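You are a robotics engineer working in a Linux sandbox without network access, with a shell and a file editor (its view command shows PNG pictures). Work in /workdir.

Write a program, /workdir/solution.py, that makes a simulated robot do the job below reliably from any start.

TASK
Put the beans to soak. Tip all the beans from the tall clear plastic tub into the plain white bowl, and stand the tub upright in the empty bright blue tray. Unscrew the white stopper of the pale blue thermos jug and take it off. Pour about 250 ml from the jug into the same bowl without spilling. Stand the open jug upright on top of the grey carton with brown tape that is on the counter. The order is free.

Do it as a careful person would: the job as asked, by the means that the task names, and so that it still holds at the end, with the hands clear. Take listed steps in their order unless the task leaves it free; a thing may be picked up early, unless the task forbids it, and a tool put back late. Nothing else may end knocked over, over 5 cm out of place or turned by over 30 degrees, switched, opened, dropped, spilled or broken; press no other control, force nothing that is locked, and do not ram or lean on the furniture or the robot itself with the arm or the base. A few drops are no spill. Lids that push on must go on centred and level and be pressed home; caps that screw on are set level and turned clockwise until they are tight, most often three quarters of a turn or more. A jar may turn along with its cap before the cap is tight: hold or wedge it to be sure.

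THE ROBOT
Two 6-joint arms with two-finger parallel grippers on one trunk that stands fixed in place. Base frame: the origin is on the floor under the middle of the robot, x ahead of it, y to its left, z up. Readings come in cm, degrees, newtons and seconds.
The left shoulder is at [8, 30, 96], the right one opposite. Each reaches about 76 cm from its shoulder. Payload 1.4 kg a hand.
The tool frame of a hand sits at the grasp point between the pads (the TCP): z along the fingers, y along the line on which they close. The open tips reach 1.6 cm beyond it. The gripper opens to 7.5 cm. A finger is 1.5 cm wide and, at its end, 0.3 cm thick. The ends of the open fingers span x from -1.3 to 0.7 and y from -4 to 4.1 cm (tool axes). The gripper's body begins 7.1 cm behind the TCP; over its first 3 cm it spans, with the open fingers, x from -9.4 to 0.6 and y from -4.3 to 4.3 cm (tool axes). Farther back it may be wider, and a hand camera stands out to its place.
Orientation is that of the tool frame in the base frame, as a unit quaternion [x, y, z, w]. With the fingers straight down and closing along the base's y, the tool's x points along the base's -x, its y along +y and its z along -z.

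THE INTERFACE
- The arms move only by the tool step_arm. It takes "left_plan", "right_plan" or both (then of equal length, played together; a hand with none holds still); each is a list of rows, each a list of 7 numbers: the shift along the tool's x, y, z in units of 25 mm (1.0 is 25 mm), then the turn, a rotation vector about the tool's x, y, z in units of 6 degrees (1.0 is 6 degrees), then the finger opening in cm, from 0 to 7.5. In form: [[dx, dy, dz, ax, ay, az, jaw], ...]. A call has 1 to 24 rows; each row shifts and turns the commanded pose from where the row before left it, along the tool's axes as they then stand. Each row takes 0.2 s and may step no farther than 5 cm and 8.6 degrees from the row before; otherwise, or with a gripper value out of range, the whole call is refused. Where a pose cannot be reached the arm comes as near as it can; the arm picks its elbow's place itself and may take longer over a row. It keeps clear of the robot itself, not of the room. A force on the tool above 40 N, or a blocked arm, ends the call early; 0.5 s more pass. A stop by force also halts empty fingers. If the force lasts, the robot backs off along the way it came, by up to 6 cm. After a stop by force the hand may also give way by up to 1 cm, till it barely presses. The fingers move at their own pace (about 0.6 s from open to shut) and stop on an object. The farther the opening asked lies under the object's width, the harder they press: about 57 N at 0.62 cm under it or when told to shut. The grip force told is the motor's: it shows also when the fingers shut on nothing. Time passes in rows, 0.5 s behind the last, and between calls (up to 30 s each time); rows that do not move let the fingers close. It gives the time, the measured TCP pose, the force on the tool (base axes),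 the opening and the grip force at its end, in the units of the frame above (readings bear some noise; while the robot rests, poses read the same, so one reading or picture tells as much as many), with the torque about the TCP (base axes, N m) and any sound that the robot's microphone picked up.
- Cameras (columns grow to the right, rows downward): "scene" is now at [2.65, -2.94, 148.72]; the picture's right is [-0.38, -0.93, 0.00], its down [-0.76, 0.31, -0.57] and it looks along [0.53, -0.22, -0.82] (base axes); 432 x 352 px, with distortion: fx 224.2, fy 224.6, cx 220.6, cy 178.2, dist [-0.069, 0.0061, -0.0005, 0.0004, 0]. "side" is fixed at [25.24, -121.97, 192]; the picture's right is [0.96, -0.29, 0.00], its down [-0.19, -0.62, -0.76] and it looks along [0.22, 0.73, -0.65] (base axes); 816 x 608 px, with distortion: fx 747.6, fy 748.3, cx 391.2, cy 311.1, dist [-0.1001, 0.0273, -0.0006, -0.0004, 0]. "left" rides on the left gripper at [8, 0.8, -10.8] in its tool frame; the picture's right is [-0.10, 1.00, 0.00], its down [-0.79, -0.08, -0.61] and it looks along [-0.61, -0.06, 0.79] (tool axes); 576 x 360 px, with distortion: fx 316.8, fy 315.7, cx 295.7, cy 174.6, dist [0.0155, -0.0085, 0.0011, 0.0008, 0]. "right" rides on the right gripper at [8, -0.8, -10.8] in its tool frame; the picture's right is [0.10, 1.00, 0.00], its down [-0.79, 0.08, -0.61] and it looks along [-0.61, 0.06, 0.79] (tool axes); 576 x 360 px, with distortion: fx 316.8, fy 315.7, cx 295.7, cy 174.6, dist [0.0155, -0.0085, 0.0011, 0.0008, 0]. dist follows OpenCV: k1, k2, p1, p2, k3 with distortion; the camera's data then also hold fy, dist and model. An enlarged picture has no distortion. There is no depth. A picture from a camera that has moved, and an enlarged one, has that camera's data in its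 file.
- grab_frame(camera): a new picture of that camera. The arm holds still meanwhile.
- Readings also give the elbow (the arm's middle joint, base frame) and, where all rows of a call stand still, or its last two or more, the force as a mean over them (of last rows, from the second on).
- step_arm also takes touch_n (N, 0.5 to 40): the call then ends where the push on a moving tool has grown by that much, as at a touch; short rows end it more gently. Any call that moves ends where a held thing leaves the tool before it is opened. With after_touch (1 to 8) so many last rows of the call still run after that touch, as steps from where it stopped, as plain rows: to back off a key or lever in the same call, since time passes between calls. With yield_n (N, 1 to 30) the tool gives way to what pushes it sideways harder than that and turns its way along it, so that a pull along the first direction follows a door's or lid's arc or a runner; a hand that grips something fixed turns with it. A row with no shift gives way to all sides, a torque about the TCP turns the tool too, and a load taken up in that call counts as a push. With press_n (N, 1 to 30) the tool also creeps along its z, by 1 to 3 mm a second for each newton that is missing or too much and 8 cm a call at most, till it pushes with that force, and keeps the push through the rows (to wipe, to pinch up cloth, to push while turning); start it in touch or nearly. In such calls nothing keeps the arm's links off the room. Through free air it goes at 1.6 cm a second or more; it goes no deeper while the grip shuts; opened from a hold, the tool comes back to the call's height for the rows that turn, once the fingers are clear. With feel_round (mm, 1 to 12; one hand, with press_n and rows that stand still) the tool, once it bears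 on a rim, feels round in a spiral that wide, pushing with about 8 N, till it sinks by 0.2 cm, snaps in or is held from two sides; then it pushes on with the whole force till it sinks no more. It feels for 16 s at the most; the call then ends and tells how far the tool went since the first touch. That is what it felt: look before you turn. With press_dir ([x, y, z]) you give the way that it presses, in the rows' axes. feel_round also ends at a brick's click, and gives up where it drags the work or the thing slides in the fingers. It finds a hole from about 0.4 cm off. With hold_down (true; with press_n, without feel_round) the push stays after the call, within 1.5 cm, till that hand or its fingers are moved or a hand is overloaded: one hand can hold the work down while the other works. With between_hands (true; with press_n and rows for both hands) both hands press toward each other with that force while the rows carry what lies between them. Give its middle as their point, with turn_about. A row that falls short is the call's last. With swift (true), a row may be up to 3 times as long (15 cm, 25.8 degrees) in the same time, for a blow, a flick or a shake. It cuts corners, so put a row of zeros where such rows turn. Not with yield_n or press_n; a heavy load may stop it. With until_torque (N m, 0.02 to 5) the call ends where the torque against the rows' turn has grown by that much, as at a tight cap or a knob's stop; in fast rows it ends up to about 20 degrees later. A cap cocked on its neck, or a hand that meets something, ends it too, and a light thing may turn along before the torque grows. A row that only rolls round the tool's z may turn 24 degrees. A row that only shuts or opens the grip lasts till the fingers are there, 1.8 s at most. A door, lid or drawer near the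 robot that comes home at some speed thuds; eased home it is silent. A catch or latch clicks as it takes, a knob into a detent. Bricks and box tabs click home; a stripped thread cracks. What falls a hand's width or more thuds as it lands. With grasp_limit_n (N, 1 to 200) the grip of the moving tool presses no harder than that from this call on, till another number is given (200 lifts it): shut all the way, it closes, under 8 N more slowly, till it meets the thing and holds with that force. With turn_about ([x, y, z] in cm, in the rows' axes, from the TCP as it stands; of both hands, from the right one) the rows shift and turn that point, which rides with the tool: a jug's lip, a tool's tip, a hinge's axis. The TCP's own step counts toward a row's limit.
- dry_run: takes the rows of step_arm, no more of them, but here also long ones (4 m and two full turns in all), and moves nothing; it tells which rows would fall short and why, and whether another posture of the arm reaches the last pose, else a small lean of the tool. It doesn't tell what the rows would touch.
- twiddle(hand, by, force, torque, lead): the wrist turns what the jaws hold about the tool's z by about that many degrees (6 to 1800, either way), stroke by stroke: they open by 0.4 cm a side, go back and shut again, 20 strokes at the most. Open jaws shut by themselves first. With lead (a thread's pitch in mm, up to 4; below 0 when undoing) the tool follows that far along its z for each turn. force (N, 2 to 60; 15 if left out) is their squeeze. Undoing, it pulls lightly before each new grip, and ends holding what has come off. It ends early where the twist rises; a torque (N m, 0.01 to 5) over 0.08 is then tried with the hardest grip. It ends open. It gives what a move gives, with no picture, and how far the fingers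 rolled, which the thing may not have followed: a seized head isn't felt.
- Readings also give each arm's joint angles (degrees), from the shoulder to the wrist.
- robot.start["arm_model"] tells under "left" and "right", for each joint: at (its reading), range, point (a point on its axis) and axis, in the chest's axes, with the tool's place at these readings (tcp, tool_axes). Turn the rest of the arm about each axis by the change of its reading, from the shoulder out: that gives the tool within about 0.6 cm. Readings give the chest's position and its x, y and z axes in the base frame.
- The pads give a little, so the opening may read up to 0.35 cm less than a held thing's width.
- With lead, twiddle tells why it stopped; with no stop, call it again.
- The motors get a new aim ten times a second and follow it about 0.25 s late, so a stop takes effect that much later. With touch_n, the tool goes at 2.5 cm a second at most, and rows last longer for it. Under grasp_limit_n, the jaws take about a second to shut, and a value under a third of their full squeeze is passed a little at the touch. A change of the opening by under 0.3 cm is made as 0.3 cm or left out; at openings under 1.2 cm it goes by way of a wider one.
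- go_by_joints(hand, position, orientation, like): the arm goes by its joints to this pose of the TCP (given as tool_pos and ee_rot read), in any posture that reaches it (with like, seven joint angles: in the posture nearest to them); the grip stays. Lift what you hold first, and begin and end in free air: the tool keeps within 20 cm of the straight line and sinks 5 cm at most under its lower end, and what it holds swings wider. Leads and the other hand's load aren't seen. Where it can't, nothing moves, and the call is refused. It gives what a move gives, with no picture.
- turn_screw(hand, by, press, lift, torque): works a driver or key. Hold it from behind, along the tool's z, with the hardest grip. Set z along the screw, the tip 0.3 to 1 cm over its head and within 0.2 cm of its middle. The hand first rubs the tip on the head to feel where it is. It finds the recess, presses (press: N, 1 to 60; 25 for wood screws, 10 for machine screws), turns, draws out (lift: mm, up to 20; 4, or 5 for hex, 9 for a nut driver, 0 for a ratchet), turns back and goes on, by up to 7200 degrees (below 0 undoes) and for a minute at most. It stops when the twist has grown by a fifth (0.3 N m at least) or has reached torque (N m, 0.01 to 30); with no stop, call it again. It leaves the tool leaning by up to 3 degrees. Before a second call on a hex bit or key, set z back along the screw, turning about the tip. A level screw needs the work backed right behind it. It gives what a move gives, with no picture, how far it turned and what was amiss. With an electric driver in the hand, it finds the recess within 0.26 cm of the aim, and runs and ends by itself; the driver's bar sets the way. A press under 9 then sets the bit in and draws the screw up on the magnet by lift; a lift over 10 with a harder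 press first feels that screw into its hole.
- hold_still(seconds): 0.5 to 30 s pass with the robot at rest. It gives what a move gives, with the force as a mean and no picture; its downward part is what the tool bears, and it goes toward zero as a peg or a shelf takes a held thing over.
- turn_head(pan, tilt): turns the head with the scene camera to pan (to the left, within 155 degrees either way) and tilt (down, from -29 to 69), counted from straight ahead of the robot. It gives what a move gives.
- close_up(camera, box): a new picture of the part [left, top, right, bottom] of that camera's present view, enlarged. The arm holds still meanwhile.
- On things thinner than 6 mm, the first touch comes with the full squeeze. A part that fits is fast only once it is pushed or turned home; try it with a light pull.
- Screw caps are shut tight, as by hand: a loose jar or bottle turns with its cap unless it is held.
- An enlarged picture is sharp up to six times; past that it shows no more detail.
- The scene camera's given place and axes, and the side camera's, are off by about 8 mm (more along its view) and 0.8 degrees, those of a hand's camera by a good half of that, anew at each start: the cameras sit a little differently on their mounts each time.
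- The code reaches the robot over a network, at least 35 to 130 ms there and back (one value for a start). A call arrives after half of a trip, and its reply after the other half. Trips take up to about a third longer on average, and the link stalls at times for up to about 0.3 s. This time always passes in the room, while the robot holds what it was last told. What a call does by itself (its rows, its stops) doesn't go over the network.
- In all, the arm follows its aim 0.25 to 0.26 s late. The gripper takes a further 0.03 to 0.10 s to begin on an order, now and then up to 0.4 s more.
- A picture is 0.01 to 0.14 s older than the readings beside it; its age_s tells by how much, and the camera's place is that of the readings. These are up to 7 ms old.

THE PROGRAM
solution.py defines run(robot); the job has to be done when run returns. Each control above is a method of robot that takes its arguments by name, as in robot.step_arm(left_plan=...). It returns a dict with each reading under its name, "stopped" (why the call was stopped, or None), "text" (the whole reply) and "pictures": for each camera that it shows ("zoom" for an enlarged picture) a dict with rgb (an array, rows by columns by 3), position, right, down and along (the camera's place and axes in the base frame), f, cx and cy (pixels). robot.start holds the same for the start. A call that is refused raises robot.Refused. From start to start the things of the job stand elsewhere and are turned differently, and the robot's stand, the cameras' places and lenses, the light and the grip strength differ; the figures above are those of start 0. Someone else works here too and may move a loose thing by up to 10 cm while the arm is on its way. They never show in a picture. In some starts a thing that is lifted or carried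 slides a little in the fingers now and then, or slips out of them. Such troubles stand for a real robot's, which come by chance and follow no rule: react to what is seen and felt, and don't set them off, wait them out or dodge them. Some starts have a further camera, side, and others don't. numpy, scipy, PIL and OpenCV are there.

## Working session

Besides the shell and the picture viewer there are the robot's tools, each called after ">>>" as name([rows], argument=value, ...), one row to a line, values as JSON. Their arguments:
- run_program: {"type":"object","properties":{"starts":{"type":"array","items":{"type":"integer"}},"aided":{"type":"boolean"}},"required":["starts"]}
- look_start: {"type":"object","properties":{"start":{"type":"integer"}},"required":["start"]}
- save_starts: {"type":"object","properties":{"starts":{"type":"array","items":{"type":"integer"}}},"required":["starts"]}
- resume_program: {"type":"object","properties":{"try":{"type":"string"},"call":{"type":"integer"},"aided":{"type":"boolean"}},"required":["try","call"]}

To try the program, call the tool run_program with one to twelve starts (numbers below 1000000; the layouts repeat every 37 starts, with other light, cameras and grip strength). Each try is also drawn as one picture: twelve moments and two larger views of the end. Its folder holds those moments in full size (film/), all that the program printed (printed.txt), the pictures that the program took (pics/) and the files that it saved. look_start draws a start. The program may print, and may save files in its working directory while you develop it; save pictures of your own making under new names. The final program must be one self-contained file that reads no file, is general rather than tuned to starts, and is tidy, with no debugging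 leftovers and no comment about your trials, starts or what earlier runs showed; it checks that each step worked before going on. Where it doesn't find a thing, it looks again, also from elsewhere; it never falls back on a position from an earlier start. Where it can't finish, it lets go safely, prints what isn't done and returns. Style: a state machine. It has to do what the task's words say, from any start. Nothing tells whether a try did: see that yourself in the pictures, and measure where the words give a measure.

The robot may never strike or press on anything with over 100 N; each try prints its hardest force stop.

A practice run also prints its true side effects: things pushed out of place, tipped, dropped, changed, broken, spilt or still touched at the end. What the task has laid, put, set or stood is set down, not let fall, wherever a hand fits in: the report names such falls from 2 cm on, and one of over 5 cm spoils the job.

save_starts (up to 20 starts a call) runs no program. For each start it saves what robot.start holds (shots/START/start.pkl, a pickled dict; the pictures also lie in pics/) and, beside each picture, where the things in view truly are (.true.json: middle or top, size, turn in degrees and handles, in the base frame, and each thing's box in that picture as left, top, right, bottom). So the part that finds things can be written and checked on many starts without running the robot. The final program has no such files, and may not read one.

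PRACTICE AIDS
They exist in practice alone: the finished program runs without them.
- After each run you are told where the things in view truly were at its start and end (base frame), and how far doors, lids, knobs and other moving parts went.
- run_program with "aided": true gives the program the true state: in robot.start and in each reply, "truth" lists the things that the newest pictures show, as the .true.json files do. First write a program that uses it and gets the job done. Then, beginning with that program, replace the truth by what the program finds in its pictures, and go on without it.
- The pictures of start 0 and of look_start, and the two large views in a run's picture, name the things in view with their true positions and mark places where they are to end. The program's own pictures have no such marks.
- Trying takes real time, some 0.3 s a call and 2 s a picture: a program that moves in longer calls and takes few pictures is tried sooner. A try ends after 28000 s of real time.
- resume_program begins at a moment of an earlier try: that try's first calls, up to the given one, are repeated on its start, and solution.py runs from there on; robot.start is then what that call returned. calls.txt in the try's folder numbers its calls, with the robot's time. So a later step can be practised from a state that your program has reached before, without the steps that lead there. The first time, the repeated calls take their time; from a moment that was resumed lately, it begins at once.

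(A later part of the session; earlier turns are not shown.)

```bash
cd /workdir; D=$(ls -d runs/* | tail -1); sed -e 's/stop None \[\]//' -e 's/T \[[^]]*\] op [0-9.]* g [0-9.]*//' -e 's/dR \[[^]]*\]//' $D/log.txt | grep -v ' jaw ' | cut -c1-190
```

```text
[1.1] l joints pos [59.94 35.97 95.09] dp [-0.06 -0.03  0.29]  F [-7.5 -1.4 -1.3]  q [-6.5 30.3 81.9 22.5 89.3 -0.9] 
[2.5] l pos [60.  35.9 87.6] err [ 0.05 -0.11  0.77] [ 0.1 -0.4  0.1] F [0.5 0.1 2.3] T [ 0.    0.08 -0.01] op 0.0 q [-6.4 35.1 92.   7.4 89.1 -1. ]  
[3.8] l f 12 pos [58.77 35.85 85.61] dp [4.67 0.5  6.52]  F [-5.9 -2.3 13. ]  q [-6.5 35.9 93.9  7.7 89.  -0.9] 
    lag 8.0 13.1 [-0.1  5.1  1.8  6.1 -0.  -0.2]
[4.6] l f 13 pos [58.75 35.87 85.6 ] dp [5.19 0.58 7.03]  F [-1.7 -1.6 14.2]  q [-6.6 35.8 94.1  7.6 89.  -0.9] 
    lag 8.8 14.4 [ 0.   5.6  1.9  6.9 -0.  -0.2]
[5.4] l f 14 pos [58.73 35.83 85.57] dp [5.73 0.61 7.51]  F [-6.  -1.4 14.3]  q [-6.6 35.9 94.1  7.6 88.8 -0.8] 
    lag 9.5 15.5 [ 0.   5.8  2.2  7.6  0.2 -0.3]
[6.2] l f 15 pos [58.72 35.84 85.56] dp [6.28 0.68 7.99]  F [-4.8 -1.1 16. ]  q [-6.6 36.  93.7  8.2 88.8 -0.8] 
    lag 10.2 16.6 [ 0.   6.1  2.8  7.6  0.2 -0.3]
[7.0] l f 16 pos [58.69 35.82 85.5 ] dp [6.81 0.72 8.42]  F [-7.1 -1.7 18.4]  q [-6.7 36.  93.7  8.3 88.7 -0.8] 
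    lag 10.9 17.7 [ 0.1  6.5  3.1  8.2  0.3 -0.3]
[7.9] l f 17 pos [58.69 35.76 85.48] dp [7.39 0.72 8.87]  F [-4.9 -1.  18.9]  q [-6.5 36.1 93.6  8.4 88.8 -0.8] 
    lag 11.6 18.9 [-0.1  6.8  3.5  8.7  0.2 -0.3]
[8.9] l f 18 pos [58.62 35.73 85.44] dp [7.89 0.76 9.28]  F [-5.1 -0.2 20. ]  q [-6.5 36.  93.8  8.4 88.8 -0.8] 
    lag 12.2 20.2 [-0.1  7.2  3.5  9.4  0.2 -0.3]
[9.7] l f 19 pos [58.57 35.79 85.4 ] dp [8.43 0.88 9.69]  F [-5.8 -0.4 21.6]  q [-6.6 36.1 93.7  8.6 88.7 -0.8] 
    lag 12.9 21.4 [ 0.   7.5  3.9  9.9  0.3 -0.3]
[10.5] l f 20 pos [58.53 35.75 85.36] dp [ 8.98  0.91 10.08]  F [-7.2 -1.3 22.6]  q [-6.6 36.1 93.8  8.5 88.7 -0.8] 
    lag 13.5 22.7 [ 0.   7.9  4.  10.6  0.3 -0.3]
[11.3] l f 21 pos [58.47 35.8  85.1 ] dp [ 9.51  1.03 10.23]  F [-7.4 -1.  22.8]  q [-6.7 36.3 93.9  8.4 88.6 -0.8] 
    lag 14.0 23.6 [ 0.1  8.1  4.2 11.4  0.4 -0.3]
[12.7] l STOP pos [59.23 35.78 85.98] dp [10.87  1.07 11.52]  F [-1.2  0.5  0.9]  q [-6.5 35.8 93.8  6.8 88.7 -0.9] stop stopped in row 1 (left hand): the arm was blocked (hand on something 
[12.7] l f 22 pos [59.23 35.78 85.98] dp [0. 0. 0.]  F [-1.2  0.5  0.9]  q [-6.5 35.8 93.8  6.8 88.7 -0.9] stop stopped in row 1 (left hand): the arm was blocked (hand on something outside);
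    lag 0.0 0.0 [-0.   0.1 -0.3  0.2  0.  -0. ]
[13.7] l to pos [58.46 35.69 89.  ] dp [-0.77 -0.09 -1.98]  F [-2.  -0.6 -3.7]  q [-6.5 33.7 88.1 18.1 88.7 -0.9] stop None [('stops so far', 1)]
[14.5] l joints pos [59.6  35.89 90.59] dp [-0.4  -0.11 -1.21]  F [ 0.1  0.8 -2.4]  q [-6.5 33.3 86.4 17.2 88.8 -1. ] stop None [('stops so far', 1)]
[15.5] l pos [60.2 35.9 87.5] err [ 0.23 -0.1   0.73] [-0.  -0.6 -0.1] F [0.6 0.2 2.8] T [-0.04  0.12 -0.04] op 0.0 q [-6.5 35.4 91.7  7.3 88.8 -1. ]  
[20.1] l down-hold-up pos [60.1  35.82 87.13] dp [ 0.1  -0.18  0.33]  F [2.6 0.4 0.9]  q [-6.4 35.9 91.5  7.7 88.7 -1.1] stop None [('stops so far', 1)]
5 19.784590378827826
[21.2] l to pos [60.03 35.88 90.84] dp [ 0.03 -0.12 -0.96]  F [-0.3  0.3 -3.1]  q [-6.5 33.5 86.  16.5 88.7 -1.1] stop None [('stops so far', 1)]
[22.5] l joints pos [48.27 35.98 94.75] dp [ 0.27 -0.02 -0.05]  F [3.7 0.5 1.1]  q [ -8.9   1.1 126.6  -2.6  87.2  -2. ] stop None [('stops so far', 1)]
[23.9] l pos [48.2 36.  87.3] err [ 0.15 -0.04  0.48] [ 0.1 -0.6  0.3] F [-1.4  0.1  2.7] T [0.02 0.12 0.02] op 0.0 q [ -9.   10.9 136.5 -22.9  87.   -2.1]  
[25.1] l f 13 pos [46.53 35.62 85.32] dp [5.17 0.61 5.82]  F [-6.3 -0.8 15.8]  q [ -9.   11.7 138.4 -21.8  86.8  -1.8] stop None [('stops so far', 1)]
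    lag 7.8 14.5 [-0.2  4.6  1.8  8.   0.  -0.6]
[25.9] l f 14 pos [46.49 35.6  85.24] dp [5.71 0.68 6.17]  F [-9.6 -2.9 17.9]  q [ -9.   11.7 138.9 -22.6  86.6  -1.8] stop None [('stops so far', 1)]
    lag 8.4 16.2 [-0.2  4.8  1.5  9.7  0.2 -0.6]
[26.7] l f 15 pos [46.46 35.61 85.2 ] dp [6.26 0.78 6.55]  F [-9.3 -2.  18.9]  q [ -9.   11.7 138.8 -22.5  86.7  -1.8] stop None [('stops so far', 1)]
    lag 9.1 17.3 [-0.2  5.1  1.9 10.4  0.2 -0.6]
[27.6] l f 16 pos [46.38 35.6  85.14] dp [6.76 0.86 6.9 ]  F [-8.5 -2.4 17.9]  q [ -9.1  11.7 138.8 -22.3  86.5  -1.8] stop None [('stops so far', 1)]
    lag 9.7 18.5 [-0.1  5.4  2.1 11.   0.4 -0.6]
[28.4] l f 17 pos [46.33 35.57 84.94] dp [7.31 0.92 7.09]  F [-8.8 -1.6 18.1]  q [ -9.2  12.  138.6 -21.8  86.3  -1.8] stop None [('stops so far', 1)]
    lag 10.2 19.3 [-0.   5.4  2.6 11.3  0.6 -0.6]
[29.2] l f 18 pos [46.26 35.54 84.82] dp [7.84 0.98 7.35]  F [-7.9 -1.4 20.1]  q [ -9.2  12.2 138.6 -21.8  86.2  -1.8] stop None [('stops so far', 1)]
    lag 10.8 20.4 [-0.   5.5  2.8 12.1  0.7 -0.6]
[30.0] l f 19 pos [46.24 35.58 84.74] dp [8.42 1.11 7.64]  F [-8.5 -2.3 20.1]  q [ -9.3  12.3 138.7 -22.   86.1  -1.9] stop None [('stops so far', 1)]
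    lag 11.4 21.7 [ 0.1  5.7  3.  13.1  0.9 -0.5]
[30.8] l f 20 pos [46.22 35.57 84.72] dp [9.01 1.19 7.97]  F [-5.4 -2.1 22. ]  q [ -9.3  12.3 138.9 -22.2  86.1  -1.9] stop None [('stops so far', 1)]
    lag 12.1 23.1 [ 0.1  6.   3.  14.1  0.9 -0.5]
[31.7] l f 21 pos [46.21 35.58 84.7 ] dp [9.62 1.3  8.29]  F [-7.1 -2.2 22.4]  q [ -9.3  12.3 138.9 -22.1  86.1  -1.9] stop None [('stops so far', 1)]
    lag 12.8 24.5 [ 0.1  6.3  3.3 14.9  0.9 -0.5]
[32.5] l f 22 pos [46.2  35.56 84.67] dp [10.23  1.37  8.58]  F [-9.7 -1.9 23.5]  q [ -9.4  12.3 138.8 -22.   85.7  -1.8] stop None [('stops so far', 1)]
    lag 13.4 25.8 [ 0.2  6.6  3.6 15.6  1.3 -0.6]
[33.3] l f 23 pos [46.04 35.39 84.52] dp [10.7   1.3   8.74]  F [-6.5 -1.2 24. ]  q [ -9.2  12.3 139.1 -22.   85.8  -1.8] stop None [('stops so far', 1)]
    lag 13.9 26.8 [-0.   6.9  3.6 16.4  1.2 -0.6]
[34.1] l f 24 pos [46.1  35.51 84.61] dp [11.39  1.51  9.13]  F [-9.9 -2.1 25.5]  q [ -9.4  12.3 138.8 -21.7  85.6  -2. ] stop None [('stops so far', 1)]
    lag 14.7 28.1 [ 0.2  7.1  4.1 16.9  1.5 -0.4]
[34.9] l f 25 pos [45.94 35.49 84.46] dp [11.87  1.59  9.26]  F [-7.8 -2.7 26.3]  q [ -9.4  12.3 139.1 -21.8  85.6  -1.9] stop None [('stops so far', 1)]
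    lag 15.1 29.2 [ 0.2  7.4  4.1 17.8  1.5 -0.5]
[36.2] l STOP pos [47.24 35.62 85.98] dp [13.8   1.82 11.04]  F [-1.8 -1.2  1.2]  q [ -9.3  11.6 139.  -25.4  85.5  -2.2] stop stopped in row 1 (left hand): the arm was blocked (hand on some
[36.2] l f 26 pos [47.24 35.62 85.98] dp [0. 0. 0.]  F [-1.8 -1.2  1.2]  q [ -9.3  11.6 139.  -25.4  85.5  -2.2] stop stopped in row 1 (left hand): the arm was blocked (hand on something out
    lag 0.0 0.0 [-0.   0.1 -0.1  0.2 -0.1 -0. ]
[37.3] l to pos [46.02 35.35 88.99] dp [-1.22 -0.27 -1.99]  F [-0.8 -0.3 -4. ]  q [ -9.2   4.8 133.9  -8.5  85.7  -2.1] stop None [('stops so far', 2)]
[38.1] l joints pos [47.58 35.87 90.93] dp [-0.42 -0.13 -0.87]  F [-0.4  0.7 -1.7]  q [ -9.2   4.4 132.  -10.   86.5  -2.3] stop None [('stops so far', 2)]
[39.1] l pos [48.1 36.  87.3] err [ 0.12 -0.02  0.5 ] [-0.1 -0.3 -0. ] F [0.1 0.4 1.8] T [-0.04  0.1  -0.01] op 0.0 q [ -9.3  10.9 136.3 -22.4  86.4  -2.4]  
[41.2] l STOP pos [46.18 35.6  85.49] dp [-1.82 -0.4  -1.31]  F [-0.7  1.6  2.2]  q [ -9.5  10.7 139.2 -21.8  85.6  -2.5] stop stopped in row 8 (left hand): the force on the tool passed its 
[41.2] l down-hold-up pos [46.18 35.6  85.49] dp [0. 0. 0.]  F [-0.7  1.6  2.2]  q [ -9.5  10.7 139.2 -21.8  85.6  -2.5] stop stopped in row 8 (left hand): the force on the tool passed its l
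6 21.54641508239822
[42.2] l to pos [45.3  35.48 88.95] dp [-0.88 -0.12 -1.54]  F [-0.3 -0.2 -2.5]  q [ -9.5   4.1 133.6  -5.6  85.6  -2.4] stop None [('stops so far', '3, the hardest at 44 N')]
```

```bash
cd /workdir; ls; cat src/kin.py; cat src/motion0.py
```

```text
dev.py
e2.py
e3.py
e4.py
e5.py
e6.py
e7.py
mont.py
pics
runs
shots
solution.py
src
start0
summ.py
t1.py
import math
import numpy as np
import cv2
from scipy.spatial.transform import Rotation

UP = np.array([0.0, 0.0, 1.0])

def unit(v):
    v = np.asarray(v, float)
    return v / np.linalg.norm(v)

def heading(deg):
    return np.array([math.cos(math.radians(deg)), math.sin(math.radians(deg)), 0.0])

def bearing(v):
    return math.degrees(math.atan2(v[1], v[0]))

def wrap(deg):
    return (deg + 180.0) % 360.0 - 180.0

def turn(axis, deg):
    return cv2.Rodrigues(unit(axis) * math.radians(deg))[0]

def rotvec(R):
    return np.degrees(Rotation.from_matrix(R).as_rotvec())

def from_rotvec(v):
    return cv2.Rodrigues(np.radians(np.asarray(v, float)))[0]

def aim(yaw, pitch, roll=0.0):
    """Tool axes for fingers that point along yaw, pitch degrees downward, camera underneath."""
    z = heading(yaw) * math.cos(math.radians(pitch)) - UP * math.sin(math.radians(pitch))
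    y = heading(yaw + 90)
    return np.column_stack([np.cross(y, z), y, z]) @ turn(UP, roll)

SIDE = {"left": 1.0, "right": -1.0}
UPPER, FORE, FORE_BEND, WRIST, HAND, CRANK = 26.4, 25.22, 13.76, 7.42, 16.6, 4.45
LIMITS = np.array([[-148, 173], [-88, 118], [2, 175], [-88, 88], [2, 178], [-118, 118]], float)

def arm_root(hand):
    return np.array([6.0, 30.0 * SIDE[hand], 96.0])

def solve_arm(hand, p, R):
    """Joint angles and the places of shoulder, elbow, wrist and hand root; None out of reach."""
    s = SIDE[hand]
    root = arm_root(hand)
    hub = p - HAND * R[:, 2] - CRANK * R[:, 0]
    yaw = bearing(hub - root)
    out, across = heading(yaw), heading(yaw + 90)
    z = R[:, 2]
    swing = math.degrees(math.asin(np.clip(z @ across, -1, 1)))
    pitch = math.atan2(z @ out, z[2]) % (2 * math.pi)
    if pitch > 1.5 * math.pi:
        pitch -= 2 * math.pi
    link = out * math.sin(pitch) + UP * math.cos(pitch)
    wrist = hub - WRIST * link
    shoulder = root + 2.0 * out
    a, b = (wrist - shoulder) @ out, wrist[2] - shoulder[2]
    c = (a * a + b * b - UPPER ** 2 - FORE ** 2) / (2 * UPPER * FORE)
    if abs(c) > 1:
        return None
    bend = math.acos(c)
    lean = math.atan2(a, b) - math.atan2(FORE * math.sin(bend), UPPER + FORE * c)
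    elbow = shoulder + UPPER * (out * math.sin(lean) + UP * math.cos(lean))
    x0 = np.cross(across, link)
    roll = math.degrees(math.atan2(np.cross(x0, R[:, 0]) @ z, x0 @ R[:, 0]))
    q2, q3 = math.degrees(lean), math.degrees(bend) + FORE_BEND
    q = np.array([-s * yaw, q2, q3, wrap(math.degrees(pitch) - q2 - q3), 90 + s * swing, -s * roll])
    return q, np.array([shoulder, elbow, wrist, hub])

def slack(hand, p, R):
    """Degrees left to the nearest joint limit or to the straight elbow; negative out of reach."""
    found = solve_arm(hand, p, R)
    if found is None:
        return -99.0
    q = found[0]
    return float(min((q - LIMITS[:, 0]).min(), (LIMITS[:, 1] - q).min(), q[2] - FORE_BEND - 8))

def place_arm(hand, q):
    """The tool's pose at these joint angles, with a point on each joint's axis and the axis itself."""
    s = SIDE[hand]
    yaw = -s * q[0]
    out, across = heading(yaw), heading(yaw + 90)
    along = lambda deg: out * math.sin(math.radians(deg)) + UP * math.cos(math.radians(deg))
    shoulder = arm_root(hand) + 2.0 * out
    elbow = shoulder + UPPER * along(q[1])
    wrist = elbow + FORE * along(q[1] + q[2] - FORE_BEND)
    link = along(q[1] + q[2] + q[3])
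    hub = wrist + WRIST * link
    x0 = np.cross(across, link)
    R = turn(x0, -s * (q[4] - 90)) @ np.column_stack([x0, across, link]) @ turn(UP, -s * q[5])
    points = np.array([arm_root(hand), shoulder, elbow, wrist, hub, hub])
    axes = np.array([-s * UP, across, across, across, -s * x0, -s * R[:, 2]])
    return hub + HAND * R[:, 2] + CRANK * R[:, 0], R, points, axes
LOG=open('log.txt','w',buffering=1)
def say(*a):
    print(*a,file=LOG)

def between(a, b, t):
    return a[0] + (b[0] - a[0]) * t, a[1] @ from_rotvec(rotvec(a[1].T @ b[1]) * t)

def line(a, b, cm=2.5, deg=6.0):
    n = max(1, math.ceil(max(np.linalg.norm(b[0] - a[0]) / cm, np.linalg.norm(rotvec(a[1].T @ b[1])) / deg)))
    return [between(a, b, (i + 1) / n) for i in range(n)]

import pickle
STIFF = np.array([80, 80, 80, 12, 12, 12.0])
REC = []
def mul(a, b): return a[0] + a[1] @ b[0], a[1] @ b[1]
def inv(a): return -a[1].T @ a[0], a[1].T
class Arm:
    load = (0.0, np.zeros(3))
    trim = np.zeros(6)
    def command(self, goal, share=1.0):
        q = solve_arm(self.hand, *goal)[0]
        p, R, pts, ax = place_arm(self.hand, q)
        tau = np.einsum('ij,ij->i', ax, np.cross((p + R @ self.load[1] - pts) / 100, UP * self.load[0] * share))
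        qc = q + np.degrees(tau / STIFF) + self.trim
        return place_arm(self.hand, qc)[:2]
    def path(self, goals, **kw):
        poses = []; last = self.cmd
        for g in goals:
            poses += line(last, self.command(g), 4.5, 8.0); last = poses[-1]
        self.goal = goals[-1]
        r = self.follow(poses, **kw)
        say(f"[{r['t']:.1f}] {self.hand[0]} pos {np.round(self.pose[0],1)} err {np.round(self.pose[0]-self.goal[0],2)} {np.round(rotvec(self.pose[1]@self.goal[1].T),1)} F {self.force} T {self.torque} op {self.opening} q {np.delete(self.q,2)}", [v for k,v in r.items() if 'reach' in k] or '', r['stopped'] or '')
        return r
    def go(self, p, R=None, cm=2.5, deg=6.0, **kw):
        return self.path(line(self.goal, (np.array(p, float), self.goal[1] if R is None else R), cm, deg), **kw)
    def fix(self, n=2, gain=1.0):
        for i in range(n):
            self.trim = self.trim + gain * (solve_arm(self.hand, *self.goal)[0] - solve_arm(self.hand, *self.pose)[0])
            self.path([self.goal] * 2)
        say('    trim', np.round(self.trim, 1))

    def __init__(self, robot, hand):
        self.robot, self.hand = robot, hand
        self.read(robot.start)
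        self.cmd = self.goal = self.pose
        self.jaw = 7.5
    def read(self, r):
        h = self.hand
        self.pose = (np.array(r[h + "_tool_pos"]), Rotation.from_quat(r[h + "_ee_rot"]).as_matrix())
        self.opening, self.force, self.torque = r[h + "_opening"], np.array(r[h + "_wrist_force"]), np.array(r[h + "_wrist_torque"])
        self.grip = r[h + "_finger_force"]; self.q = r[h + "_joint angles"]; self.last = r
    def log(self, tag=''):
        say(f"[{self.last['t']:.1f}] {self.hand[0]} {tag} pos {np.round(self.pose[0],2)} dp {np.round(self.pose[0]-self.cmd[0],2)} dR {np.round(rotvec(self.pose[1]@self.cmd[1].T),1)} F {self.force} T {self.torque} op {self.opening} g {self.grip} q {np.delete(self.q,2)} stop {self.last['stopped']}",
              [(k,v) for k,v in self.last.items() if not ('joints allow' in k or k.startswith('left_') or k.startswith('right_') or k.startswith('chest') or k in('t','stopped','text','pictures','truth','head pan, tilt','arm_model'))])
    def follow(self, poses, jaw=None, **kw):
        if jaw is not None: self.jaw = jaw
        for i in range(0, len(poses), 24):
            rows = []
            for p, R in poses[i:i + 24]:
                p0, R0 = self.cmd
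                rows.append([*map(float, R0.T @ (p - p0) / 2.5), *map(float, rotvec(R0.T @ R) / 6.0), self.jaw])
                self.cmd = (p, R)
            r = self.robot.step_arm(**{self.hand + "_plan": rows}, **kw)
            self.read(r)
            REC.append(dict(hand=self.hand,cmd=self.cmd,load=self.load,r={k:v for k,v in r.items() if k!='pictures'})); pickle.dump(REC,open('rec.pkl','wb'))
            if r["stopped"]:
                self.log('STOP')
                self.cmd = self.pose
                break
        return r
    def to(self, p, R=None, cm=2.5, deg=6.0, **kw):
        r = self.follow(line(self.cmd, (np.array(p, float), self.cmd[1] if R is None else R), cm, deg), **kw)
        self.log('to')
        return r
    def settle(self, goal, n=2):
        for i in range(n):
            dp = goal[0] - self.pose[0]; dR = goal[1] @ self.pose[1].T
            if np.linalg.norm(dp) < .15 and np.linalg.norm(rotvec(dR)) < .7: break
            self.follow(line(self.cmd, (self.cmd[0] + dp, dR @ self.cmd[1])))
        say('   settle err', np.round(self.pose[0]-goal[0],2), np.round(rotvec(self.pose[1]@goal[1].T),1))
    def by(self, d, **kw):
        return self.to(self.cmd[0] + np.array(d, float), **kw)
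    def fingers(self, jaw, n=3, **kw):
        r = self.follow([self.cmd] * n, jaw, **kw); self.log('jaw'); return r
    def joints(self, p, R):
        r = self.robot.go_by_joints(hand=self.hand, position=list(map(float,p)), orientation=list(map(float,Rotation.from_matrix(R).as_quat())))
        self.read(r); self.cmd = (np.array(p, float), R); self.log('joints')

def truth(r):
    return {t['name']: t for t in r.get('truth', [])}

def zoom_on(robot, cam, pic, p, half):
    d = np.array(p, float) - pic['position']
    x, y, z = d @ pic['right'], d @ pic['down'], d @ pic['along']
    r2 = (x * x + y * y) / z / z; k = 1 + pic['dist'][0] * r2 + pic['dist'][1] * r2 * r2
    u, v, h = pic['cx'] + pic['f'] * x / z * k, pic['cy'] + pic['fy'] * y / z * k, pic['f'] * half / z
    H, W = pic['rgb'].shape[:2]
    return robot.close_up(camera=cam, box=[int(max(0, u - h)), int(max(0, v - h)), int(min(W, u + h)), int(min(H, v + h))])
```

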